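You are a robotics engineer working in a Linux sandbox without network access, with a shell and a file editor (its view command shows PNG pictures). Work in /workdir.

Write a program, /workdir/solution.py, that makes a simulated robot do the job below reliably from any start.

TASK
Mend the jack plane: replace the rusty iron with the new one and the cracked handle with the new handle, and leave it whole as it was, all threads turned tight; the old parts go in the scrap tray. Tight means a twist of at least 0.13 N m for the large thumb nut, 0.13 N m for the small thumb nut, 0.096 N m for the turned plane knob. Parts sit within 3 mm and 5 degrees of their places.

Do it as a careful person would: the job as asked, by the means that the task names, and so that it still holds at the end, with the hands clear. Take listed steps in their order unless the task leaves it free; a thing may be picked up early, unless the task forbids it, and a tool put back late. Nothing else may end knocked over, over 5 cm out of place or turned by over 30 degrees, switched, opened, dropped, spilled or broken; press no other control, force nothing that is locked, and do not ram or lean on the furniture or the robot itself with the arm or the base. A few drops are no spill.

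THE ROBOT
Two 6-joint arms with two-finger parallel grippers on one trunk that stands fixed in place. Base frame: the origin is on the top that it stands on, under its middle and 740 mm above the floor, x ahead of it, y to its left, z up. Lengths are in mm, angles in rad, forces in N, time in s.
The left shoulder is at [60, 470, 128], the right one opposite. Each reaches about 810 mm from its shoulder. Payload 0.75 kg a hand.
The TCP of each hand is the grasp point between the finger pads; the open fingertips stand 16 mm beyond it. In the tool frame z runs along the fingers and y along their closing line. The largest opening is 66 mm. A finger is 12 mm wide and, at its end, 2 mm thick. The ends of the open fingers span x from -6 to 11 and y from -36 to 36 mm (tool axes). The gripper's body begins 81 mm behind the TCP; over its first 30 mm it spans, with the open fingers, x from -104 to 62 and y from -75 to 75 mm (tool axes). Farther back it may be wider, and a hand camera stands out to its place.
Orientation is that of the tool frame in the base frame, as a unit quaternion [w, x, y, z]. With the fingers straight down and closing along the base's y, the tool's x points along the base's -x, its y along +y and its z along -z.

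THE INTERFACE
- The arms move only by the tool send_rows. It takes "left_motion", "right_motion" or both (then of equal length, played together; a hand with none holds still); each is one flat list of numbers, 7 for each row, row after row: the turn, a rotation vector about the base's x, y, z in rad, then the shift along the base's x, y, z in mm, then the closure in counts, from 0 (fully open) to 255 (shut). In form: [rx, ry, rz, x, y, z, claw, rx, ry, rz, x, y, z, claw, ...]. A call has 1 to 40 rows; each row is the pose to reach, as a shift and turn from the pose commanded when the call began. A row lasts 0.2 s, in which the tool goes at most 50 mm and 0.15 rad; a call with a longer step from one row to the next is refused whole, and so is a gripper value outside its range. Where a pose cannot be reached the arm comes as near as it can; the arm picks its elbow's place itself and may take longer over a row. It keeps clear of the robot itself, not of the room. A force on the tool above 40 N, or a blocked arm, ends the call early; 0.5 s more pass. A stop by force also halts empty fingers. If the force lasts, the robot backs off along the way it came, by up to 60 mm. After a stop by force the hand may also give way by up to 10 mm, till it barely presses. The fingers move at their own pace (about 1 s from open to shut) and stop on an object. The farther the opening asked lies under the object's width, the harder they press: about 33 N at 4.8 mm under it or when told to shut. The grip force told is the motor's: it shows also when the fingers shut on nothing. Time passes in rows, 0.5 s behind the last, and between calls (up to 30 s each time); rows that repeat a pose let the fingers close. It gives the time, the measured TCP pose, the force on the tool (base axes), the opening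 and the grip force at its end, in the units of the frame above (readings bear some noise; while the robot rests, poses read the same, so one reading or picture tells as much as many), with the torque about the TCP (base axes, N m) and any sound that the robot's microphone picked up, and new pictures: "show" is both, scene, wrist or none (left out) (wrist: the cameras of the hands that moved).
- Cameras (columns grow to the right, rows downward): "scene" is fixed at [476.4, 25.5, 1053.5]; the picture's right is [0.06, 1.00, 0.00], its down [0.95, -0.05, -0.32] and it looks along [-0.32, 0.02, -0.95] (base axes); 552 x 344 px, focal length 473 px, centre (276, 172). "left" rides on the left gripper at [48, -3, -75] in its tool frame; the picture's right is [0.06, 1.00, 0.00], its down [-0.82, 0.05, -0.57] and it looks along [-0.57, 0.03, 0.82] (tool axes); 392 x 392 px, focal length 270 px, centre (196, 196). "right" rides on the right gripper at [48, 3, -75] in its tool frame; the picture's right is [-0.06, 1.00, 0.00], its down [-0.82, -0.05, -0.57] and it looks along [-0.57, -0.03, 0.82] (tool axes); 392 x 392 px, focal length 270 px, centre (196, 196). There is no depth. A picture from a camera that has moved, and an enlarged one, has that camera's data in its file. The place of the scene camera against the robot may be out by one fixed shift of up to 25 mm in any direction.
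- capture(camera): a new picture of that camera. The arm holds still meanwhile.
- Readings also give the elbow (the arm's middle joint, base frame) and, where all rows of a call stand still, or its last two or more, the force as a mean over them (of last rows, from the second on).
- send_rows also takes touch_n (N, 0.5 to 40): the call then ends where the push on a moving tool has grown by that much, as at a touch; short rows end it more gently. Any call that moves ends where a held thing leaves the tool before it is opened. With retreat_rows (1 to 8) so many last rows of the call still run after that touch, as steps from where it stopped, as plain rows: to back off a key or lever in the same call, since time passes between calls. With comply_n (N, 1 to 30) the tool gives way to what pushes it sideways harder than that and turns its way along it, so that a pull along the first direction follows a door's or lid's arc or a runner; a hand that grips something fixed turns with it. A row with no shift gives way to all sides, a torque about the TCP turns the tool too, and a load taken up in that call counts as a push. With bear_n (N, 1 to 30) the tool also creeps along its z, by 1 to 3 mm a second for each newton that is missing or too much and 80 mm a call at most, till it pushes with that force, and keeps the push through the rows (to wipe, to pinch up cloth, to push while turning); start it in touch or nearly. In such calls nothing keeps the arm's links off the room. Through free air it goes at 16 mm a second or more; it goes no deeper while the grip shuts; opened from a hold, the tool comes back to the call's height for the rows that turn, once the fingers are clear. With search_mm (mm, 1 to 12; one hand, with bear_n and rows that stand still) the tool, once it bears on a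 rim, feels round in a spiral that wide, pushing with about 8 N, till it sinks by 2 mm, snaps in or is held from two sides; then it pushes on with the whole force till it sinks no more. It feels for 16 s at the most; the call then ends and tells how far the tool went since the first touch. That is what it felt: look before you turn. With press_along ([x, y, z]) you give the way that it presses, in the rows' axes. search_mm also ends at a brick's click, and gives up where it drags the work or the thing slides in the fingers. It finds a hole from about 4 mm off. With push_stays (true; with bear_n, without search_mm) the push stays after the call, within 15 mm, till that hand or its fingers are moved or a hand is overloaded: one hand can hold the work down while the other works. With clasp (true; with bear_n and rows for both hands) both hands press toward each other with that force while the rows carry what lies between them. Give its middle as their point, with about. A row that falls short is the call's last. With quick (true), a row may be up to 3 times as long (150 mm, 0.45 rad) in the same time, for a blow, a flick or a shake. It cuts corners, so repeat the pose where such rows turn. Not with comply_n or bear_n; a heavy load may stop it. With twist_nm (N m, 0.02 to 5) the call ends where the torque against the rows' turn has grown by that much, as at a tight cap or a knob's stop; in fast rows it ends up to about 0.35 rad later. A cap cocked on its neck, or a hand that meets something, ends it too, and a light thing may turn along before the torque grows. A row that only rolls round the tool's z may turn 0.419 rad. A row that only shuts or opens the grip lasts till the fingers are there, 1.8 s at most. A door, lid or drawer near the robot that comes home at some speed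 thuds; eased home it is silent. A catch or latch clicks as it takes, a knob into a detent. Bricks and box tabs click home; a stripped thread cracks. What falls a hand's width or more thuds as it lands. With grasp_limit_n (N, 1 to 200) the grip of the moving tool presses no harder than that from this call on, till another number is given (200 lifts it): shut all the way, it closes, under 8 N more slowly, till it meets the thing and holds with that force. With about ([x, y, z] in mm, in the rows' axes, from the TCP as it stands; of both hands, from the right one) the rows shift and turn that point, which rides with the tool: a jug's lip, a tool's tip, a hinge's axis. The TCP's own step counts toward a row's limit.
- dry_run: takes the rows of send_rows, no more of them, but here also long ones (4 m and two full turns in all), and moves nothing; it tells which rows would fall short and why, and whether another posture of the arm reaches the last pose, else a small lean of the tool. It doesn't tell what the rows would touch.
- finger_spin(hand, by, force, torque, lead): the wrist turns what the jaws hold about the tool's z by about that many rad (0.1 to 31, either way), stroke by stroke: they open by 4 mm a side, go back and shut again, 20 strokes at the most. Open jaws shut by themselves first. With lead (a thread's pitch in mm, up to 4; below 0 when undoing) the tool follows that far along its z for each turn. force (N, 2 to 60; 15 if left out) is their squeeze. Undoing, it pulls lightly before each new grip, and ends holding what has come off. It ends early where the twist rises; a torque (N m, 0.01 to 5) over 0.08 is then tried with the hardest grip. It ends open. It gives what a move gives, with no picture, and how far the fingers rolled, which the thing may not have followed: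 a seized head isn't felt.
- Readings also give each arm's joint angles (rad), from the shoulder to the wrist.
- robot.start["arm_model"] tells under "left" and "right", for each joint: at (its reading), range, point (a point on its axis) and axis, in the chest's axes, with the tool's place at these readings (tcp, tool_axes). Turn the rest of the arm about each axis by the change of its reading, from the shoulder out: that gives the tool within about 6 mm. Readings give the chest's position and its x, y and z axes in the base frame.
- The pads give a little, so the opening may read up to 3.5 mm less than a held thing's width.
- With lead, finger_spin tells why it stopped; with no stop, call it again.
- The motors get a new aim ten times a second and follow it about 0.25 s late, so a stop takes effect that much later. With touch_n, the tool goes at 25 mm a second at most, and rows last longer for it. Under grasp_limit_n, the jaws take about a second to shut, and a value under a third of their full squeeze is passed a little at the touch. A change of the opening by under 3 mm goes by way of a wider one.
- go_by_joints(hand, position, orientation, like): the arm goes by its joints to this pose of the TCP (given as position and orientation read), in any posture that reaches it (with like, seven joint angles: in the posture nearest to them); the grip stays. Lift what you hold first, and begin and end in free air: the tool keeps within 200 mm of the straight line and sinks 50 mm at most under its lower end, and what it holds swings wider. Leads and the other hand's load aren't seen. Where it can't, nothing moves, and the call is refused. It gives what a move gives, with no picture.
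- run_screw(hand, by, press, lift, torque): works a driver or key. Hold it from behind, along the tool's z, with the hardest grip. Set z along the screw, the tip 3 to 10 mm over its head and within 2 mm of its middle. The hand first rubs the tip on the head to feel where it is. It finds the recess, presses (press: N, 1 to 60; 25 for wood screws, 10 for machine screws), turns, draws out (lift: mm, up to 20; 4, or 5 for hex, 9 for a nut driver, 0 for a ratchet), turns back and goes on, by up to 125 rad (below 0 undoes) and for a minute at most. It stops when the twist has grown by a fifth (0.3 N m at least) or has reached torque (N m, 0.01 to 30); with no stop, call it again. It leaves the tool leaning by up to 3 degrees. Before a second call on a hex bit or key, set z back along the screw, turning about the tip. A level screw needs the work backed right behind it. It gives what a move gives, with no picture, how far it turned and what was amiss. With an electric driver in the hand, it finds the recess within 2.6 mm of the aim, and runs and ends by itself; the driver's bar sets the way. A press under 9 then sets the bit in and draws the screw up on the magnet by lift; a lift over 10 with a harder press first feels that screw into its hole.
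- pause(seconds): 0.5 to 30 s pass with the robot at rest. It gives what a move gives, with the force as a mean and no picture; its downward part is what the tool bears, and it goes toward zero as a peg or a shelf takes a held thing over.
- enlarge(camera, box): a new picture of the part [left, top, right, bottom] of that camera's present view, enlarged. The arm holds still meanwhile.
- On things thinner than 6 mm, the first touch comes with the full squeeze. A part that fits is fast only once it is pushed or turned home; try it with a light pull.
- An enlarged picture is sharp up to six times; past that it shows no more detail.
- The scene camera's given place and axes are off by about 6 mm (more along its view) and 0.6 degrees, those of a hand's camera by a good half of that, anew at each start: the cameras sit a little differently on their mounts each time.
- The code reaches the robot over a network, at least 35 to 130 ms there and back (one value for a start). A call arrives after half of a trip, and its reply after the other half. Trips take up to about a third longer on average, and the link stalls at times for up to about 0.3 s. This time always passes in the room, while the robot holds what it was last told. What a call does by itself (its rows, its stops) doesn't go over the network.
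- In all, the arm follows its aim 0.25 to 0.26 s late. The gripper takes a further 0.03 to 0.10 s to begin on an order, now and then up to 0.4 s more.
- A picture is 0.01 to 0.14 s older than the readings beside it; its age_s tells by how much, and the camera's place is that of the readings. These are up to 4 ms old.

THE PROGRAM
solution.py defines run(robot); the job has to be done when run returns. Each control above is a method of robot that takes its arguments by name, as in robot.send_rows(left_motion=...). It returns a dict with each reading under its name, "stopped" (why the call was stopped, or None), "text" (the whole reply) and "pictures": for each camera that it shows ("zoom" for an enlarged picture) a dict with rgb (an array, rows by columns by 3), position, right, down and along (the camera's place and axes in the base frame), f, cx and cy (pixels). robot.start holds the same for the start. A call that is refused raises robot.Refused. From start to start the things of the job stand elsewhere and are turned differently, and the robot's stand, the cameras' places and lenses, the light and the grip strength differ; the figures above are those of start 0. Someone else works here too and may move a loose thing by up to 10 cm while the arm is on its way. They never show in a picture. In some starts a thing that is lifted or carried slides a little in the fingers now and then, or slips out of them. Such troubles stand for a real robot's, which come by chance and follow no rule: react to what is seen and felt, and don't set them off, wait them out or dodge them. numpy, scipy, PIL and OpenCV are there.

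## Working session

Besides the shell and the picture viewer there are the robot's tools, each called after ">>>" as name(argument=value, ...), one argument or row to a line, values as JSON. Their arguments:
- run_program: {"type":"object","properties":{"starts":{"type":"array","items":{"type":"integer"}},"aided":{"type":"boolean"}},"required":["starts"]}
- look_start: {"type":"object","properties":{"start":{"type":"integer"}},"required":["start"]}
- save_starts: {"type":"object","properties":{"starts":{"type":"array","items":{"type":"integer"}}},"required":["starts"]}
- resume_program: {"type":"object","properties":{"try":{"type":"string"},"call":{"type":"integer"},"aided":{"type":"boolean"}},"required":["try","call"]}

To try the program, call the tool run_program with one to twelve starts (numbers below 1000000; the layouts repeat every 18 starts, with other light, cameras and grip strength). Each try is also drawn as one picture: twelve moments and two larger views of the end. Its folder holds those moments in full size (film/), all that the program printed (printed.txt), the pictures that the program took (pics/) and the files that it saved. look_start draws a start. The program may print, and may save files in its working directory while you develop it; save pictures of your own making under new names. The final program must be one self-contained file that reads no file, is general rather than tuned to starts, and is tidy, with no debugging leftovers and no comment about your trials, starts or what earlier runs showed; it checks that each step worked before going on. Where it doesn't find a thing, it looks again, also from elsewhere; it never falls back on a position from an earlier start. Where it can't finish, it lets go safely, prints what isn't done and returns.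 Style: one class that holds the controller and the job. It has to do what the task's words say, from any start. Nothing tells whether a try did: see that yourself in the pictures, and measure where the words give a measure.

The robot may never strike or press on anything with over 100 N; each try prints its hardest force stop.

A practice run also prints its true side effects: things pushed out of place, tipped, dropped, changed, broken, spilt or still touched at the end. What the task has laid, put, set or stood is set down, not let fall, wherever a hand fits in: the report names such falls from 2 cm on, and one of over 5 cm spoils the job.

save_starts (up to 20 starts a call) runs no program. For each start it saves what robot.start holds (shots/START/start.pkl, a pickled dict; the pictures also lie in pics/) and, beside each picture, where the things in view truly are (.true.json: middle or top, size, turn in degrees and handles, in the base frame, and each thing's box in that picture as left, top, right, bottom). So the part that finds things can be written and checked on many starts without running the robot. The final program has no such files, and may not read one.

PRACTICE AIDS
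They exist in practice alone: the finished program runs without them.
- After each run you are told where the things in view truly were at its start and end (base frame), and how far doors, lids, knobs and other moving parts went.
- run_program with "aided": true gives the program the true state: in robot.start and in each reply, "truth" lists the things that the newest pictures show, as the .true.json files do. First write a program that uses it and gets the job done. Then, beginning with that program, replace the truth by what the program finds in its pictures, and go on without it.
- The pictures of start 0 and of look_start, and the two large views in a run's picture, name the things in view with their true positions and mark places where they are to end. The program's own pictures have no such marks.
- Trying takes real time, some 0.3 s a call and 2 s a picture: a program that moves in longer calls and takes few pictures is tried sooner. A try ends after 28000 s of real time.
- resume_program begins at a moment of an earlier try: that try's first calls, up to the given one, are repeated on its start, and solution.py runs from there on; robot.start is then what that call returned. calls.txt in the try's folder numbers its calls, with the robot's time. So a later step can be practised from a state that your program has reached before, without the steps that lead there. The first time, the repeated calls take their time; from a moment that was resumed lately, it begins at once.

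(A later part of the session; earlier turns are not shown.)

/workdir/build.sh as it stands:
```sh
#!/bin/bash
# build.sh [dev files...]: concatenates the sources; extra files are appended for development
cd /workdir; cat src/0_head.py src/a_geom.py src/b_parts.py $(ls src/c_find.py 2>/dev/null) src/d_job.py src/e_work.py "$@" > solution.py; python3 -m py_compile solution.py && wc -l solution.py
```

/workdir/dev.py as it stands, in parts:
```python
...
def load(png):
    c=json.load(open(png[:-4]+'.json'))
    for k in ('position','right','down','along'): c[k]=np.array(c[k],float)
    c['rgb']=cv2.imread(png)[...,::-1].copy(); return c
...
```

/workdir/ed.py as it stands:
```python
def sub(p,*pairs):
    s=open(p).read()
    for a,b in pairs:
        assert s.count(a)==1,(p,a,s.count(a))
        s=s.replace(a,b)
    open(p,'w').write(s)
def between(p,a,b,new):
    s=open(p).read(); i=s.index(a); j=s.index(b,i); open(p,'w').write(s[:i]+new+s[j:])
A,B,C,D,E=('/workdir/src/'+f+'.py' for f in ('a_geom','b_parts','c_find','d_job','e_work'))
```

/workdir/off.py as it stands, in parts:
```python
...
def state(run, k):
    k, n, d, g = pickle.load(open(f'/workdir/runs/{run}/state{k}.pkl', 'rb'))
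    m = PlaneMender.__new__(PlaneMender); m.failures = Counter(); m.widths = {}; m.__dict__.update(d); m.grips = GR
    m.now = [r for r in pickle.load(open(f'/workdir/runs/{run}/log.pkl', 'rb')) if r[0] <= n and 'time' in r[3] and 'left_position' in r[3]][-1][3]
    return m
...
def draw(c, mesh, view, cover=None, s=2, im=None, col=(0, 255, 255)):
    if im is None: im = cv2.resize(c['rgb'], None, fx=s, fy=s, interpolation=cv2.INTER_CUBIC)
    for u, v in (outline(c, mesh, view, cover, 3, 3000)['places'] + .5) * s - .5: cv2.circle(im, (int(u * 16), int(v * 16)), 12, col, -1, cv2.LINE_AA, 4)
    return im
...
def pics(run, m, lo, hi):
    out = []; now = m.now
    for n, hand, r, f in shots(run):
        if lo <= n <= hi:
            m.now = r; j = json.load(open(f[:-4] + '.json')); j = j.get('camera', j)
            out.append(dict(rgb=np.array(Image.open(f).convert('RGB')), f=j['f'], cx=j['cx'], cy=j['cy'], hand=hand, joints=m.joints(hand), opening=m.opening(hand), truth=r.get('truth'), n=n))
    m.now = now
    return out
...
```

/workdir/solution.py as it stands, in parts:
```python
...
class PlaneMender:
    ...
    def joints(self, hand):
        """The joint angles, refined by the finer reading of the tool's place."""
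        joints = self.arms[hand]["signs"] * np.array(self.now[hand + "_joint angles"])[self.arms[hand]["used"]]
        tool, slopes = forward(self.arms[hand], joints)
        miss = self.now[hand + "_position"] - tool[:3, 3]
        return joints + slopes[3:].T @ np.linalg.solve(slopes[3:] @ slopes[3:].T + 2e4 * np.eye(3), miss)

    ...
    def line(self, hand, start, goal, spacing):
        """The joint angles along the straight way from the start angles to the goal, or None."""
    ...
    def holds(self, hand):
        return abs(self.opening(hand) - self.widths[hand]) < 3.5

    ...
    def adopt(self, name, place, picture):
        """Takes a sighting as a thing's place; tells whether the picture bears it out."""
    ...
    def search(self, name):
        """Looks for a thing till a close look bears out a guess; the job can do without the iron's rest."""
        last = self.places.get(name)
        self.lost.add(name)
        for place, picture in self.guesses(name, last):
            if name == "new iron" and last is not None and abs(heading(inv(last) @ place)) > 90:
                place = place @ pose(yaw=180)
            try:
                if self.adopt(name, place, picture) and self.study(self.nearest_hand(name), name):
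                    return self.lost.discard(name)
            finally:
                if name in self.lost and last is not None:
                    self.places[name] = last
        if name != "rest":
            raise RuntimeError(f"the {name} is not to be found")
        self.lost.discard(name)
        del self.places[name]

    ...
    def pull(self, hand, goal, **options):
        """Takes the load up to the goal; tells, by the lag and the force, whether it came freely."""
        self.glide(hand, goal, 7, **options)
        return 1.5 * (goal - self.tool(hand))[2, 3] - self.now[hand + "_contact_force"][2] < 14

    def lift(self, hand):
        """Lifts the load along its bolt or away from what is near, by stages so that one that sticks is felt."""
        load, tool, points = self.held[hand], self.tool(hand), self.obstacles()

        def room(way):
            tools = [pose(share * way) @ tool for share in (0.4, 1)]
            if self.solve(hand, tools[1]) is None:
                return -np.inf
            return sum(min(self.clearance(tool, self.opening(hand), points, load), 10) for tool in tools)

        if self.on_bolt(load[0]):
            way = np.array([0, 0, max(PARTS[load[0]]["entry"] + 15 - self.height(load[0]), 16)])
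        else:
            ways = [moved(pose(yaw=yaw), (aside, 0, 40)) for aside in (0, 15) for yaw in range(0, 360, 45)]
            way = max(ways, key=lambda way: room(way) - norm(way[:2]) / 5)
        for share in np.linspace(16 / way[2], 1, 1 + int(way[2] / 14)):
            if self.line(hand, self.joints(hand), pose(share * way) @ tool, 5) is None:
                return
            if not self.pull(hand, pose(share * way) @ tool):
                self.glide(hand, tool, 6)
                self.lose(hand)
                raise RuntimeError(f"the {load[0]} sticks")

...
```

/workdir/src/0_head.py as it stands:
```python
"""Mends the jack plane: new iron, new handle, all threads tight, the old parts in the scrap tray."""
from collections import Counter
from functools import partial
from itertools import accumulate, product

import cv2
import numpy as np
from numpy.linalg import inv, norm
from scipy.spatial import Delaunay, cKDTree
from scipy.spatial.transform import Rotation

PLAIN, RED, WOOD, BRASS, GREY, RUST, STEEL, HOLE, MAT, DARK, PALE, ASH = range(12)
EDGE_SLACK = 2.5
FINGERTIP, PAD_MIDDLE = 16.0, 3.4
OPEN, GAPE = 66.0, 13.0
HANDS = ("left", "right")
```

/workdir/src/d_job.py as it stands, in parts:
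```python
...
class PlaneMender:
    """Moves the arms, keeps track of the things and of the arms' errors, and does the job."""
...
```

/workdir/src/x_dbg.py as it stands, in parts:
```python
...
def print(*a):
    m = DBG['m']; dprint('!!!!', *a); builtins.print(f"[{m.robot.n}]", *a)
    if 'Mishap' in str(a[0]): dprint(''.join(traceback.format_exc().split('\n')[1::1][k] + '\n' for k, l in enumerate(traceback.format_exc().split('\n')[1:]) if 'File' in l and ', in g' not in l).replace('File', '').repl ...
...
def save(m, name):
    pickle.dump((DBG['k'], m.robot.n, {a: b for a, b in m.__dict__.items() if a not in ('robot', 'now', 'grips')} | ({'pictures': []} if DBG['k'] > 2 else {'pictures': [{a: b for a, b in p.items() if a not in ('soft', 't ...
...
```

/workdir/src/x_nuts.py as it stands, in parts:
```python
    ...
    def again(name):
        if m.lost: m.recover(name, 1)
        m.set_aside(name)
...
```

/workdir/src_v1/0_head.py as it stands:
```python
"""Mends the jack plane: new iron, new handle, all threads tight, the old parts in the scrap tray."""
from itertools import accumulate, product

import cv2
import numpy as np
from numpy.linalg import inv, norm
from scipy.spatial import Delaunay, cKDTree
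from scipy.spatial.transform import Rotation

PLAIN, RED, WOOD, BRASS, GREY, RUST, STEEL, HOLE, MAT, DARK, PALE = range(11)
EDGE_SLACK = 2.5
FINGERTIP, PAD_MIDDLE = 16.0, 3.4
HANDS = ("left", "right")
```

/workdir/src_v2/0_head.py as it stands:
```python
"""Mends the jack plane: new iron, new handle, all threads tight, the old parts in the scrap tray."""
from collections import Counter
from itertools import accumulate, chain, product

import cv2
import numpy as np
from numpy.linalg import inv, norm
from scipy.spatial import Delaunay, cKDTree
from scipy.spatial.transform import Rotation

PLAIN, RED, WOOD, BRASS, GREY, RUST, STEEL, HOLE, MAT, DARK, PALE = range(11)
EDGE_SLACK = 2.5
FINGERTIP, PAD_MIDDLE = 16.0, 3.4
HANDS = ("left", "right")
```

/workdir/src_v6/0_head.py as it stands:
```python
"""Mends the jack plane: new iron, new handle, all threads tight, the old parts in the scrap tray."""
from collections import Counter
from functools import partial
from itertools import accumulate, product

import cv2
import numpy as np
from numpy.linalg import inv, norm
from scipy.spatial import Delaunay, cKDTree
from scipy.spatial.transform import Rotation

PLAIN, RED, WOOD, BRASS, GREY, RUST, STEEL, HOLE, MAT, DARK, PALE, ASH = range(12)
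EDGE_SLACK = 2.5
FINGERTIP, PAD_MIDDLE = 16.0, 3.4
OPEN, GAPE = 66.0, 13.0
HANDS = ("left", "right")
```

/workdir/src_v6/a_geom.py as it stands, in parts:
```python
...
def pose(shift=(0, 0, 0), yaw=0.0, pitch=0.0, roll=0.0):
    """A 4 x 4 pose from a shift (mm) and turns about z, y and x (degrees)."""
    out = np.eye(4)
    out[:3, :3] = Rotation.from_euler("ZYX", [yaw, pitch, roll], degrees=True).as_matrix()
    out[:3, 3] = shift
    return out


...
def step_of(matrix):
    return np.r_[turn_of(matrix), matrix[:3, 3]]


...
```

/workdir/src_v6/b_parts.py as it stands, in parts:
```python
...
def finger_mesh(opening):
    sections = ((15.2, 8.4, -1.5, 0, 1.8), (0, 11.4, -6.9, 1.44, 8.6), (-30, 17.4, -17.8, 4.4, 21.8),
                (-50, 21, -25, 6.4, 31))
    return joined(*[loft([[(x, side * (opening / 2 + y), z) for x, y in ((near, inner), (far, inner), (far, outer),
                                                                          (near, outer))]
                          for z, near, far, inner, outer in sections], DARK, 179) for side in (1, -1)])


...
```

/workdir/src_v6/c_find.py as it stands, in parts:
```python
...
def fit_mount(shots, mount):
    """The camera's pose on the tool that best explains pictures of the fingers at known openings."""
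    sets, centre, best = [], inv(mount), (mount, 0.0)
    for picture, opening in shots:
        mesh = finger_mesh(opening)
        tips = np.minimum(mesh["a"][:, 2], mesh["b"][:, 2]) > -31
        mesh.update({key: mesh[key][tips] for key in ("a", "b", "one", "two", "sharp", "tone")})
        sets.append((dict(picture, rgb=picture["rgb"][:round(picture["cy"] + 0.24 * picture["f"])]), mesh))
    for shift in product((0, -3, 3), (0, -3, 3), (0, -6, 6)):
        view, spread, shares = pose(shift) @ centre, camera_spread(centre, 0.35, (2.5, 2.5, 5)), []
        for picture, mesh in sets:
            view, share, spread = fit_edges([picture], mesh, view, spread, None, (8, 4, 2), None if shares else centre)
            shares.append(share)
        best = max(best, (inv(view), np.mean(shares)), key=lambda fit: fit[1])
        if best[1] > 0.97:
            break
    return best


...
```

```bash
cd /workdir && cat > t_q.py <<'EOF'
from off import *
def pic(run,n,h='left'):
    f=f'runs/{run}/pics/{n:03d}_{h}'; j=json.load(open(f+'.json')); j=j.get('camera',j)
    return dict(rgb=np.array(Image.open(f+'.png').convert('RGB')),f=j['f'],cx=j['cx'],cy=j['cy'],hand=h)
run='056_start295'; m=state(run,0)
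P=pics(run,m,0,30); print([(p['n'],p['opening']) for p in P], P[0]['f'])
ims=[]
for k in range(0,12,3):
    mount,sh=fit_mount([(p,p['opening']) for p in P[k:k+3]],m.mounts['left']); d=step_of(inv(m.mounts['left'])@mount); print(sh,np.degrees(d[:3]),d[3:])
    if k<6: ims.append(np.hstack([draw(p,finger_mesh(p['opening']),inv(mount))[250:] for p in P[k:k+3:2]]))
Image.fromarray(np.vstack(ims)).save('m.png')
EOF
python3 t_q.py
```

```text
Traceback (most recent call last):
  File "/workdir/t_q.py", line 5, in <module>
    run='056_start295'; m=state(run,0)
                          ~~~~~^^^^^^^
  File "/workdir/off.py", line 8, in state
    m.now = [r for r in pickle.load(open(f'/workdir/runs/{run}/log.pkl', 'rb')) if r[0] <= n and 'time' in r[3] and 'left_position' in r[3]][-1][3]
            ~~~~~~~~~~~~~~~~~~~~~~~~~~~~~~~~~~~~~~~~~~~~~~~~~~~~~~~~~~~~~~~~~~~~~~~~~~~~~~~~~~~~~~~~~~~~~~~~~~~~~~~~~~~~~~~~~~~~~~~~~~~~~~~~^^^^
IndexError: list index out of range
```

View /workdir/m.png

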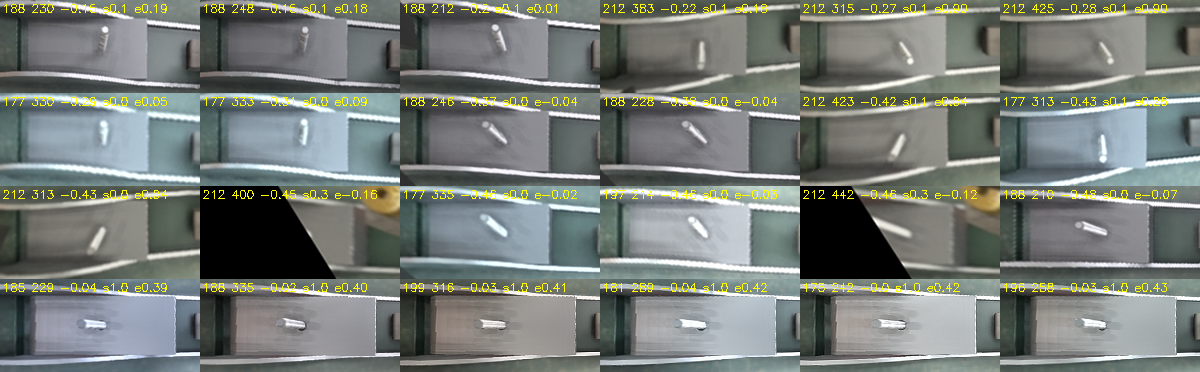

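```bash
cd /workdir && cat > t_q.py <<'EOF'
from off import *
def st0(run):
    k, n, d, g = pickle.load(open(f'/workdir/runs/{run}/state0.pkl', 'rb'))
    m = PlaneMender.__new__(PlaneMender); m.__dict__.update(d); m.now=None; return m
if __name__=='__main__':
  run='056_start295'; m=st0(run)
  P=pics(run,m,0,30); print([(p['n'],p['opening']) for p in P], P[0]['f'])
  ims=[]
  for k in range(0,12,3):
    mount,sh=fit_mount([(p,p['opening']) for p in P[k:k+3]],m.mounts['left']); d=step_of(inv(m.mounts['left'])@mount); print(sh,np.degrees(d[:3]),d[3:])
    if k<6: ims.append(np.hstack([draw(p,finger_mesh(p['opening']),inv(mount))[250:] for p in P[k:k+3:2]]))
  Image.fromarray(np.vstack(ims)).save('m.png')
EOF
python3 t_q.py
```

```text
[(4, 20.2), (6, 42.5), (8, 65.9), (11, 20.5), (13, 42.3), (15, 66.0), (18, 20.4), (20, 42.2), (22, 66.1), (26, 20.3), (28, 42.3), (30, 66.0)] 270.1
0.30736047107014847 [ 0.21 -0.02  0.15] [ 2.88 -1.57 -3.06]
0.4886372435152923 [ 0.45 -0.16  0.49] [ 5.39 -4.21  5.9 ]
0.2771201599326599 [-0.09 -0.23  0.24] [ 5.66  2.59 -2.16]
0.36821287178241174 [ 0.22 -0.01  0.19] [ 2.78 -1.3  -3.89]
```

View /workdir/m.png

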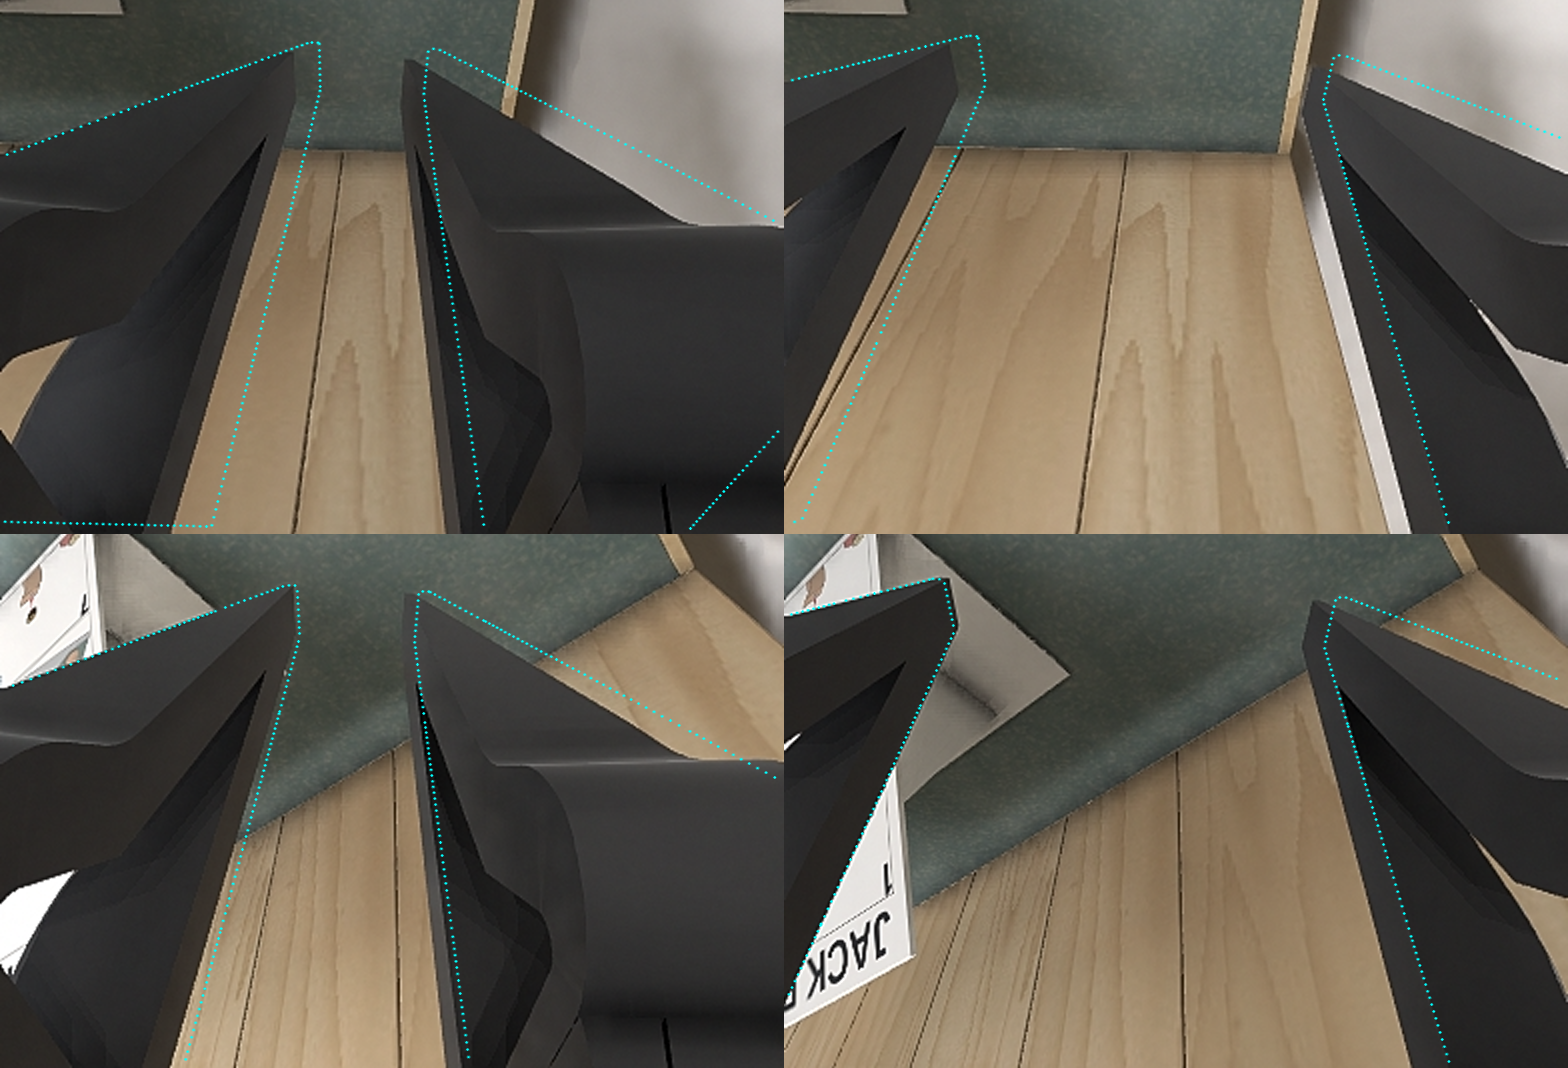

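```bash
cd /workdir && cat > e1.py <<'EOF'
from ed import *
sub(C, ('''    for shift in product((0, -3, 3), (0, -3, 3), (0, -6, 6)):
        view, spread, shares = pose(shift) @ centre,''', '''    for shift in np.multiply(sorted(product(range(-4, 5), repeat=3), key=norm)[:260], (2.5, 2.5, 5)):
        view, spread, shares = pose(shift) @ centre,'''))
EOF
python3 e1.py && rm e1.py; ./build.sh; cat > t_r.py <<'EOF'
from t_q import *
import sys
for run in sys.argv[1:]:
    m=st0(run); P=pics(run,m,0,30)
    for k in range(0,12 if '295' in run else 6,3):
        h=P[k]['hand']; t=time.process_time()
        mount,sh=fit_mount([(p,p['opening']) for p in P[k:k+3]],m.mounts[h]); d=step_of(inv(m.mounts[h])@mount)
        old=np.zeros(6) if '295' in run else step_of(inv(state(run,1).mounts[h])@mount)
        print(run,h,round(sh,2),np.degrees(d[:3]),d[3:],'vs old',np.degrees(old[:3]),old[3:],round(time.process_time()-t,1))
EOF
python3 t_r.py $(cd runs; ls -d 056_* 055_*)
```

```text
2149 solution.py
055_start187 left 0.95 [0.01 0.1  0.07] [-1.99 -3.48 -2.31] vs old [-0. -0.  0.] [ 0. -0.  0.] 3.0
055_start187 right 1.0 [-0.14  0.09 -0.03] [ 0.92 -1.7  -0.66] vs old [ 0. -0. -0.] [-0.  0. -0.] 0.0
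055_start209 left 1.0 [-0.13  0.08 -0.13] [ 0.73  0.38 -0.53] vs old [-0.  0. -0.] [ 0. -0.  0.] 0.0
055_start209 right 1.0 [-0.18 -0.07 -0.38] [ 1.21  2.37 -3.75] vs old [-0. -0.  0.] [0. 0. 0.] 0.0
055_start210 left 1.0 [ 0.15  0.07 -0.22] [-1.24 -3.97 -3.06] vs old [-0.  0.  0.] [-0. -0. -0.] 0.1
055_start210 right 1.0 [ 0.15 -0.02  0.35] [-0.42 -3.82  0.01] vs old [ 0. -0. -0.] [ 0.  0. -0.] 0.1
055_start214 left 1.0 [ 0.35 -0.02  0.37] [ 0.33 -4.26 -3.35] vs old [ 0. -0. -0.] [ 0.  0. -0.] 0.1
055_start214 right 1.0 [ 0.14 -0.    0.05] [ 2.64 -1.19 -2.7 ] vs old [ 0. -0. -0.] [ 0.  0. -0.] 0.0
055_start245 left 1.0 [ 0.04  0.04 -0.06] [ 0.18 -0.26 -6.7 ] vs old [0. 0. 0.] [ 0. -0.  0.] 0.0
055_start245 right 1.0 [ 0.27 -0.07 -0.24] [-1.34  4.29  0.39] vs old [-0.  0.  0.] [-0. -0.  0.] 0.0
055_start246 left 1.0 [0.   0.05 0.18] [ 0.21  0.65 -2.85] vs old [-0.  0. -0.] [-0. -0.  0.] 0.0
055_start246 right 1.0 [ 0.07 -0.4   0.04] [-0.72  3.08  0.08] vs old [-0. -0.  0.] [ 0. -0.  0.] 0.0
055_start248 left 1.0 [-0.17  0.39 -0.19] [ 4.15  2.17 -2.81] vs old [ 0. -0. -0.] [ 0.    0.01 -0.  ] 0.0
055_start248 right 1.0 [-0.05  0.05  0.54] [-0.55 -3.34  3.25] vs old [ 0. -0. -0.] [0. 0. 0.] 0.0
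055_start250 left 1.0 [ 0.04 -0.04 -0.11] [ 0.49 -0.78  1.85] vs old [-0.  0. -0.] [-0. -0.  0.] 0.0
055_start250 right 1.0 [ 0.01 -0.05 -0.07] [ 0.58 -1.63  1.65] vs old [-0.  0.  0.] [0. 0. 0.] 0.0
056_start278 left 0.97 [ 0.12  0.21 -0.24] [ 1.15 -2.96 -8.31] vs old [-0.  0. -0.] [-0.01 -0.   -0.  ] 0.1
056_start278 right 1.0 [ 0.01 -0.05  0.36] [ 1.78 -0.9  -1.54] vs old [ 0.  0. -0.] [-0. -0.  0.] 0.1
056_start279 left 1.0 [-0.17 -0.01  0.14] [ 0.62  1.2  -1.14] vs old [0. 0. 0.] [ 0.  0. -0.] 0.1
056_start279 right 1.0 [-0.02  0.04  0.09] [ 2.21  0.6  -7.71] vs old [-0. -0.  0.] [ 0. -0. -0.] 0.1
056_start280 left 1.0 [-0.05 -0.01  0.22] [-0.35  2.68 -4.86] vs old [ 0.  0. -0.] [0. 0. 0.] 0.1
056_start280 right 1.0 [-0.02  0.06  0.13] [-1.15  0.48 -1.62] vs old [ 0. -0. -0.] [-0. -0.  0.] 0.1
056_start281 left 1.0 [ 0.18  0.   -0.41] [ 2.1  -0.1  -0.04] vs old [-0. -0. -0.] [-0.  0. -0.] 0.1
056_start281 right 0.99 [-0.12 -0.11 -0.22] [ 0.83 -0.93  4.81] vs old [ 0.  0. -0.] [-0.  0.  0.] 0.1
056_start282 left 1.0 [-0.2  -0.01  0.02] [-5.93 -0.87  0.46] vs old [-0.01 -0.   -0.  ] [ 0.   -0.01 -0.  ] 0.2
056_start282 right 1.0 [ 0.29 -0.17  0.21] [ 0.48  0.36 -3.11] vs old [0. 0. 0.] [ 0.  0. -0.] 0.1
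056_start283 left 1.0 [ 0.22  0.23 -0.29] [-0.    0.06  1.14] vs old [ 0. -0.  0.] [0. 0. 0.] 0.1
056_start283 right 1.0 [-0.04  0.07 -0.06] [ 1.86 -0.76 -1.23] vs old [-0.  0.  0.] [-0. -0.  0.] 0.1
056_start284 left 1.0 [0.28 0.12 0.03] [4.59 2.67 2.81] vs old [0. 0. 0.] [-0.  0. -0.] 0.1
056_start284 right 1.0 [ 0.19  0.04 -0.35] [-0.22  0.47 -5.5 ] vs old [-0. -0.  0.] [ 0. -0.  0.] 0.1
056_start285 left 1.0 [ 0.1  -0.12  0.17] [ 1.86 -2.3  -8.03] vs old [ 0.01 -0.    0.  ] [ 0.01  0.01 -0.  ] 0.1
056_start285 right 1.0 [-0.18 -0.03  0.29] [-1.25  0.61 -5.71] vs old [-0.  0. -0.] [-0.  0.  0.] 0.1
056_start286 left 1.0 [-0.14  0.42 -0.11] [ 3.79  0.74 -2.39] vs old [ 0. -0. -0.] [ 0.  0. -0.] 0.1
056_start286 right 1.0 [-0.2  -0.01  0.15] [ -0.86   1.87 -10.78] vs old [ 0. -0.  0.] [0. 0. 0.] 0.1
056_start287 left 1.0 [ 0.1  -0.17  0.11] [ 0.85  0.35 -3.41] vs old [-0. -0.  0.] [-0. -0.  0.] 0.1
056_start287 right 1.0 [ 0.08 -0.08  0.39] [0.1  2.88 1.74] vs old [-0.  0. -0.] [-0. -0. -0.] 0.1
056_start289 left 1.0 [ 0.17  0.02 -0.13] [-2.49 -2.91 -0.86] vs old [0. 0. 0.] [ 0. -0.  0.] 0.1
056_start289 right 1.0 [ 0.07  0.01 -0.08] [ 1.2   0.58 -4.25] vs old [ 0.  0. -0.] [-0. -0.  0.] 0.1
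056_start295 left 0.96 [ 0.1   0.19 -0.37] [ 7.1  -3.91 -1.73] vs old [0. 0. 0.] [0. 0. 0.] 2.9
056_start295 left 0.96 [ 0.11  0.22 -0.35] [ 7.06 -3.93 -1.6 ] vs old [0. 0. 0.] [0. 0. 0.] 2.6
056_start295 left 1.0 [ 0.07  0.22 -0.39] [ 7.05 -3.96 -1.73] vs old [0. 0. 0.] [0. 0. 0.] 0.4
056_start295 left 0.94 [ 0.1   0.22 -0.35] [ 7.07 -3.94 -1.61] vs old [0. 0. 0.] [0. 0. 0.] 3.0
```

```bash
cd /workdir && grep -B14 "handle sticks" runs/056_start282/log.txt | head -16 | cut -c1-200; echo; grep -B16 "iron is not where" runs/056_start289/log.txt | cut -c1-200 | head -40
```

```text
[550-551 t1205] glide right at [128.  60. 121.] miss [ 0. -0.  0.] [ 0.3 -0.5  0. ] F [0.9, 2.5, 0.8] w 36.9
[551-551 t1205] settle right at [128.  60. 121.] miss [ 0. -0.  0.] [ 0.3 -0.5  0. ] F [0.9, 2.5, 0.8] w 36.9
   fit o183 confirm plane share 0.97 step [-0. -0.  0.] [-0.6 -0.5 -0.1]
[551-552 t1206] look right plane jack plan [113, -25, 54] 82 0 | cracked h [127, 72, 53] 82 0
[552-553 t1209] glide right at [130.  72.  88.] miss [ 0.3 -0.1 -0. ] [0.1 0.7 1. ] F [0.2, 0.8, -0.1] w 36.9
   fit o184 confirm plane share 0.96 step [ 0.1 -0.1 -0.1] [-0.   0.1 -0.2]
[553-554 t1210] look right plane jack plan [113, -25, 54] 82 0 | cracked h [127, 72, 53] 82 0
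[554-556 t1212] settle right at [131.  71.  88.] miss [ 0.2 -0.1 -0. ] [0.2 0.3 0.3] F [0.8, 1.8, -0.1] w 36.9
[556-557 t1214] close right cracked handle w 23.4 G 31.4
[557-557 t1214] take right cracked handle [25.43  0.39 78.02]
[557-558 t1216] glide right at [131.  71. 104.] miss [-0.3  0.1  0.1] [ 0.1  0.3 -0. ] F [-0.1, -0.1, -0.2] w 23.4
[558-559 t1218] glide right at [131.  71. 117.] miss [-0.5  0.   0.1] [-0.1 -0.6 -1.8] F [-1.4, 1.1, -3.9] w 5.4
[559-560 t1220] glide right at [131.  71. 129.] miss [ 0.8 -0.   0.1] [0.2 3.1 7.4] F [-0.4, -0.6, -8.8] w 5.4
[560-561 t1224] glide right at [131.  71.  88.] miss [-3.1  0.4  0. ] [ -0.7  -4.4 -29.1] F [-1.0, -4.6, 17.8] w 5.5
!!!! Mishap: the cracked handle sticks.

[379-380 t936] glide left at [224. 291.  45.] miss [-0.1 -0.1 -0.1] [-1.4  0.7  0.6] F [-0.3, -0.3, -2.0] w 46.5
[380-381 t938] glide left at [224. 291.  57.] miss [-0.1 -0.   0.1] [-0.4  0.2  0. ] F [-0.1, -1.1, -3.0] w 46.5
   fit o711 inspect  share 0.83 step [ 0.7 -0.3  0.4] [-0.1  0.1  0.2]
   fit o712 inspect  share 0.86 step [ 0.7 -0.3  0.5] [-0.   0.1  0.3]
[366-382 t938] pick left new iron tips [47.   0.2 -1.5] planned [47.5  0.  -1.2] swing [ 0.7  0.8 -0. ]
[382-383 t941] travel left at [200. 224.  63.] miss [ 0.3  0.1 -0.1] [-0.4  0.1 -0.7] F [-0.2, 0.9, -1.4] w 46.5
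   fit o713 inspect  share 0.92 step [-0.  -5.8  0. ] [ 0.3 -0.  -4.9]
   fit o714 inspect  share 0.92 step [-0.1 -5.8  0. ] [ 0.2 -0.  -4.9]
[384-385 t944] glide left at [200. 225.  29.] miss [ 0.4  0.2 -0.1] [-1.3  1.8 -2.8] F [-0.4, 0.0, -0.8] w 46.5
[385-386 t946] settle left at [200. 225.  29.] miss [ 0.  -0.3 -0.3] [ 0.4  0.4 -2.5] F [-0.3, 1.7, -2.1] w 46.5
[386-387 t948] glide left at [200. 225.  25.] miss [ 0.4 -0.1 -0.2] [-0.3  1.1 -1.7] F [-0.2, -0.6, 0.4] w 46.5
[387-388 t950] glide left at [200. 225.  22.] miss [ 0.4 -0.1 -0.2] [-0.6  1.8 -1.1] F [0.1, 0.3, 0.3] w 46.5
[388-389 t951] glide left at [200. 225.  19.] miss [ 0.4 -0.  -0.2] [-0.7  2.3 -1.6] F [1.1, 0.4, -0.2] w 46.5
[389-390 t953] glide left at [200. 225.  16.] miss [ 0.3 -0.1 -0.2] [-0.2  2.1 -1.8] F [-0.2, -0.5, 0.8] w 46.5
   fit o715 confirm new iron share 0.49 step [ 0.1 -0.   1.1] [-4.  -0.4  0.2]
   fit o716 confirm new iron share 0.49 step [ 0.1 -0.   1.1] [-4.  -0.4  0.3]
!!!! Mishap: the new iron is not where it was.
--
[397-404 t980] study left plane True [92.  68.8 -0. ] y93.7 t0.0 fitted False TRUE jack plan [103, 66, 54] 95 0
[405-406 t984] travel left at [260. 142. 296.] miss [ 0.1 -0.  -0.2] [-1.7  0.4  2.2] F [0.6, -0.2, -0.3] w 66.0
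[407-407 t985] candidates new iron [198.3 176.6   9.2] y90.2 t7.2 ; [200.1 176.   15.5] y90.3 t5.8 ; [206.  178.1  36. ] y-89.6 t10.1 TRUE new iron [209, 175, 13] 91 10
   fit o721 confirm new iron share 0.97 step [-0.6 -3.  -0.6] [-0.3 -0.7  3.2]
[408-409 t990] travel left at [242. 151. 216.] miss [-0.   0.   0.1] [1.1 1.9 0.6] F [-1.2, 0.1, -1.6] w 66.0
   fit o722 confirm new iron share 0.99 step [0.2 0.3 0.1] [-0.  -0.4 -0.3]
[410-411 t995] travel left at [236. 197. 186.] miss [-0.1 -0.   0.1] [-0.9 -0.8 -0.4] F [1.2, -1.0, -0.2] w 66.0
   fit o723 confirm new iron share 0.93 step [0.7 1.4 0.4] [-0.4  0.6 -0.2]
[412-413 t1001] travel left at [199. 213. 166.] miss [0.2 0.1 0.3] [-0.2  1.4 -0.1] F [1.6, -2.2, 2.7] w 66.0
   fit o724 confirm new iron share 0.96 step [-0.2 -0.2 -0.2] [-0.6 -1.  -0.5]
   fit o725 confirm new iron share 0.72 step [ 0.1 -0.1  0.1] [-1.6 -0.1 -1.9]
[407-414 t1001] study left new iron True [199.6 174.5  14. ] y89.9 t0.0 fitted False TRUE new iron [209, 175, 13] 91 10
[414-414 t1001] plan new iron left tool tilt 0 -> [92.8 52.4 15.5] y93.7 t12.0
[415-416 t1004] travel left at [200. 219.  94.] miss [ 0.3  0.2 -0.1] [-0.9  0.2 -1.2] F [0.0, -0.7, -0.1] w 60.1
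   fit o726 confirm new iron share 0.58 step [ 0.1 -0.1  0.5] [-0.9 -0.5  0.7]
   fit o727 confirm new iron share 0.60 step [ 0.1 -0.1  0.5] [-0.9 -0.5  0.8]
!!!! Mishap: the new iron is not where it was.
```

```bash
cd /workdir && grep -E "rest" runs/056_start289/log.txt | cut -c1-220 | head -40; grep -E "study left new iron" runs/056_start289/log.txt | grep -v fit.o| cut -c1-200; grep -E "rest" runs/056_start284/log.txt | cut -c1-220 | head;  grep -hE "study (left|right) rest" runs/05[2-5]_*/log.txt | cut -c1-200 | awk '{print $6}' | sort | uniq -c
```

```text
[325-325 t788] candidates rest  TRUE iron rest [228, 239, 6] 120 0
   fit o696 confirm rest share 0.63 step [-0.  -0.3  0.7] [11.8  7.8 -3. ]
[327-327 t794] candidates rest  TRUE iron rest [228, 239, 6] 120 0
   fit o697 confirm rest share 0.61 step [-0.1  0.2  0. ] [ 8.  12.4 -2.4]
[329-329 t800] candidates rest  TRUE iron rest [228, 239, 6] 120 0
   fit o698 confirm rest share 0.61 step [ 0.  -0.1 -0.5] [ 7.9 12.4 -2.1]
[332-332 t812] candidates rest  TRUE iron rest [228, 239, 6] 120 0
   fit o699 confirm rest share 0.65 step [-0.1 -0.3 -0.6] [ 9.2  4.1 -5.8]
[335-335 t820] candidates rest  TRUE iron rest [228, 239, 6] 120 0
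[337-337 t824] candidates rest  TRUE iron rest [228, 239, 6] 120 0
   fit o700 confirm rest share 0.72 step [0.  0.  0.1] [ 7.3  4.2 -0.9]
   fit o701 confirm rest share 0.72 step [-0.1 -0.4 -0.2] [ 1.3 -0.5 -6.6]
   fit o702 confirm rest share 0.70 step [ 0.  -0.3  0.1] [-0.3 -0.3 -2.3]
   fit o703 confirm rest share 0.60 step [ 0.3 -0.1  0.2] [-0.8  1.2 -0.3]
[337-344 t841] study left rest False [221.1 239.1  -0. ] y118.9 t0.0 fitted False TRUE iron rest [228, 239, 6] 120 0
[346-346 t847] candidates rest  TRUE iron rest [228, 239, 6] 120 0
   fit o704 confirm rest share 0.95 step [0. 0. 0.] [5.9 4.5 2. ]
   fit o705 confirm rest share 0.60 step [ 0.2 -0.2  0.1] [-1.9  0.9  0.5]
[346-349 t852] study left rest False [220.  239.8   0. ] y118.9 t0.0 fitted False TRUE iron rest [228, 239, 6] 120 0
[351-351 t856] candidates rest  TRUE iron rest [228, 239, 6] 120 0
   fit o706 confirm rest share 0.66 step [ 0.1  0.  -0.1] [3.4 3.  1.4]
[353-353 t861] candidates rest  TRUE iron rest [228, 239, 6] 120 0
   fit o707 confirm rest share 0.65 step [0.2 0.2 0.2] [ 2.9 14.4  2. ]
[357-357 t878] candidates rest  TRUE iron rest [228, 239, 6] 120 0
[359-359 t882] candidates rest  TRUE iron rest [228, 239, 6] 120 0
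[362-362 t895] candidates rest  TRUE iron rest [228, 239, 6] 120 0
[364-364 t899] candidates rest  TRUE iron rest [228, 239, 6] 120 0
[366-366 t904] candidates rest  TRUE iron rest [228, 239, 6] 120 0
[449-449 t1084] candidates rest [223.1 238.   -6.8] y118.3 t3.5 TRUE iron rest [228, 239, 6] 120 0
   fit o741 confirm rest share 0.85 step [ 0.1  0.  -0.1] [ 1.7  1.1 -1.9]
   fit o742 confirm rest share 0.89 step [-0.1 -0.   0. ] [ 0.8 -0.  -0. ]
   fit o743 confirm rest share 0.94 step [-0.   0.1 -0.1] [-0.  -0.4  0.9]
   fit o744 confirm rest share 0.91 step [-0.  -0.1  0.2] [0.2 0.8 0.7]
[449-456 t1100] study left rest True [220.7 239.4  -0. ] y118.3 t0.0 fitted False TRUE iron rest [228, 239, 6] 120 0
[132-140 t402] study left new iron True [252.7 251.5  14. ] y118.9 t0.0 fitted False TRUE new iron [254, 254, 14] 120 0
[296-301 t717] study left new iron False [-123.4  213.4   12.4] y94.1 t13.6 fitted False TRUE new iron [253, 253, 14] 119 0
[303-306 t730] study left new iron False [-110.8  221.9   20.2] y87.3 t10.6 fitted False TRUE new iron [253, 253, 14] 119 0
[308-315 t765] study left new iron False [99.3 72.5 28.5] y92.1 t5.2 fitted False TRUE new iron [253, 253, 14] 119 0
[315-322 t784] study left new iron True [243.6 252.7   2. ] y117.4 t0.0 fitted False TRUE new iron [253, 253, 14] 119 0
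[407-414 t1001] study left new iron True [199.6 174.5  14. ] y89.9 t0.0 fitted False TRUE new iron [209, 175, 13] 91 10
[430-433 t1039] study left new iron False [-145.   229.6   -2.3] y86.5 t9.8 fitted False TRUE new iron [209, 175, 13] 91 10
[439-446 t1080] study left new iron True [201.8 176.9  11.7] y89.3 t9.8 fitted False TRUE new iron [209, 175, 13] 91 10
     10 True
```

```bash
cd /workdir && cat > e1.py <<'EOF'
from ed import *
sub(E, ('''            if self.line(hand, self.joints(hand), pose(share * way) @ tool, 5) is None:
                return
            if not self.pull(hand, pose(share * way) @ tool):
''', '''            if not self.holds(hand) or self.line(hand, self.joints(hand), pose(share * way) @ tool, 5) is None:
                return
            if not self.pull(hand, pose(share * way) @ tool) and self.holds(hand):
'''))
sub(D, ('''        """Looks for a thing till a close look bears out a guess; the job can do without the iron's rest."""
''', '''        """Looks for a thing till a close look bears out a guess; the job can do without the iron's rest.

        Whatever has been learnt from a false guess is forgotten again."""
'''), ('''            try:
                if self.adopt(name, place, picture) and''', '''            known = dict(self.errors), dict(self.places), self.spread.copy()
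            try:
                if self.adopt(name, place, picture) and'''), ('''                if name in self.lost and last is not None:
                    self.places[name] = last
''', '''                if name in self.lost:
                    self.errors, self.places, self.spread = known
'''))
EOF
python3 e1.py && rm e1.py; ./build.sh; awk 'length>120' solution.py; mkdir -p src_v7 && cp src/0_head.py src/[a-e]_*.py src_v7/; diff -r src_v6 src_v7
```

```text
2152 solution.py
diff -r src_v6/c_find.py src_v7/c_find.py
19c19
<     for shift in product((0, -3, 3), (0, -3, 3), (0, -6, 6)):
---
>     for shift in np.multiply(sorted(product(range(-4, 5), repeat=3), key=norm)[:260], (2.5, 2.5, 5)):
diff -r src_v6/d_job.py src_v7/d_job.py
382c382
<         """Measures how the load sits in the fingers, where it may have slid."""
---
>         """Measures how the load sits in the fingers, where it may have slid or, if it is an iron, swung."""
389,393c389,400
<         spread = camera_spread(grip, degrees, np.array(mm))
<         view, share, _ = best_fit(picture, MESHES[name], inv(mount) @ grip, spread, cover)
<         slid, slid_share, _ = best_fit(picture, MESHES[name], inv(mount) @ grip, 16 * spread, cover, 20)
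<         if share <= 0.72 - FAINT.get(name, 0) or name not in self.turns and slid_share > share + 0.08:
<             view, share = slid, slid_share
---
> 
>         def fit(scale, starts, swing=0):
>             guess = pose((PAD_MIDDLE, 0, FINGERTIP), pitch=swing) @ pose((-PAD_MIDDLE, 0, -FINGERTIP)) @ grip
>             spread = scale * camera_spread(guess, degrees, np.array(mm))
>             return best_fit(picture, MESHES[name], inv(mount) @ guess, spread, cover, starts)[1::-1]
> 
>         (share, view), slid = fit(1, 1), fit(16, 20)
>         if share <= 0.72 - FAINT.get(name, 0) or name not in self.turns and slid[0] > share + 0.08:
>             share, view = slid
>         if "iron" in name and share < 0.77:
>             swung = max((fit(9, 8, swing) for swing in range(-75, 76, 15)), key=first)
>             share, view = swung if swung[0] > 0.85 else (share, view)
637c644,646
<         """Looks for a thing till a close look bears out a guess; the job can do without the iron's rest."""
---
>         """Looks for a thing till a close look bears out a guess; the job can do without the iron's rest.
> 
>         Whatever has been learnt from a false guess is forgotten again."""
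642a652
>             known = dict(self.errors), dict(self.places), self.spread.copy()
647,648c657,658
<                 if name in self.lost and last is not None:
<                     self.places[name] = last
---
>                 if name in self.lost:
>                     self.errors, self.places, self.spread = known
diff -r src_v6/e_work.py src_v7/e_work.py
83c83
<     def rooms(self, name, targets, floor):
---
>     def rooms(self, name, targets, floor, without=()):
85c85
<         points = self.obstacles([name])
---
>         points = self.obstacles([name, *without])
119c119
<         costs = np.where(self.rooms(name, targets, 13) > 8, list(map(cost, targets)), np.inf)
---
>         costs = np.where(self.rooms(name, targets, 13, ["stand"]) > 8, list(map(cost, targets)), np.inf)
212c212
<             if self.line(hand, self.joints(hand), pose(share * way) @ tool, 5) is None:
---
>             if not self.holds(hand) or self.line(hand, self.joints(hand), pose(share * way) @ tool, 5) is None:
214c214
<             if not self.pull(hand, pose(share * way) @ tool):
---
>             if not self.pull(hand, pose(share * way) @ tool) and self.holds(hand):
237a238,245
>     def grip_iron(self, hand, name, grip):
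>         """Grips an iron; fingertips that cannot reach past its edges go on down till they touch what it lies on."""
>         self.approach(hand, name, grip)
>         for _ in range(3 if moved(grip, (PAD_MIDDLE, 0, FINGERTIP))[2] > -2 else 0):
>             if self.now[hand + "_contact_force"][2] < 4:
>                 self.play(hand, [self.dipped(hand, self.joints(hand), 1.5)], 2.5, relax=False)
>         self.close(hand, name, span(name, grip))
> 
238a247
>         """Grips and lifts a part; a loose iron that sags in the fingers is put back."""
243a253,254
>         elif "iron" in name:
>             self.grip_iron(hand, name, grip)
247a259
>         tool, load, loose = self.tool(hand), self.held[hand], not self.on_bolt(name)
249a262,266
>         if loose and "iron" in name and abs(turn_of(self.held[hand][1] @ inv(load[1]))[1]) > 0.25:
>             self.glide(hand, tool, 6)
>             self.held[hand] = load
>             self.lose(hand)
>             raise RuntimeError(f"the {name} sags in the fingers")
616c633
<         """Does the job. The large nut is tightened once more at the end, since what it clamps may have settled."""
---
>         """Does the job. The large nut is tightened once more near the end, since what it clamps may have settled."""
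621c638
<                  (self.screw_on, "small nut"), (self.screw_on, "knob"), (self.screw_on, "large nut")]
---
>                  (self.screw_on, "small nut"), (self.screw_on, "large nut"), (self.screw_on, "knob")]
```

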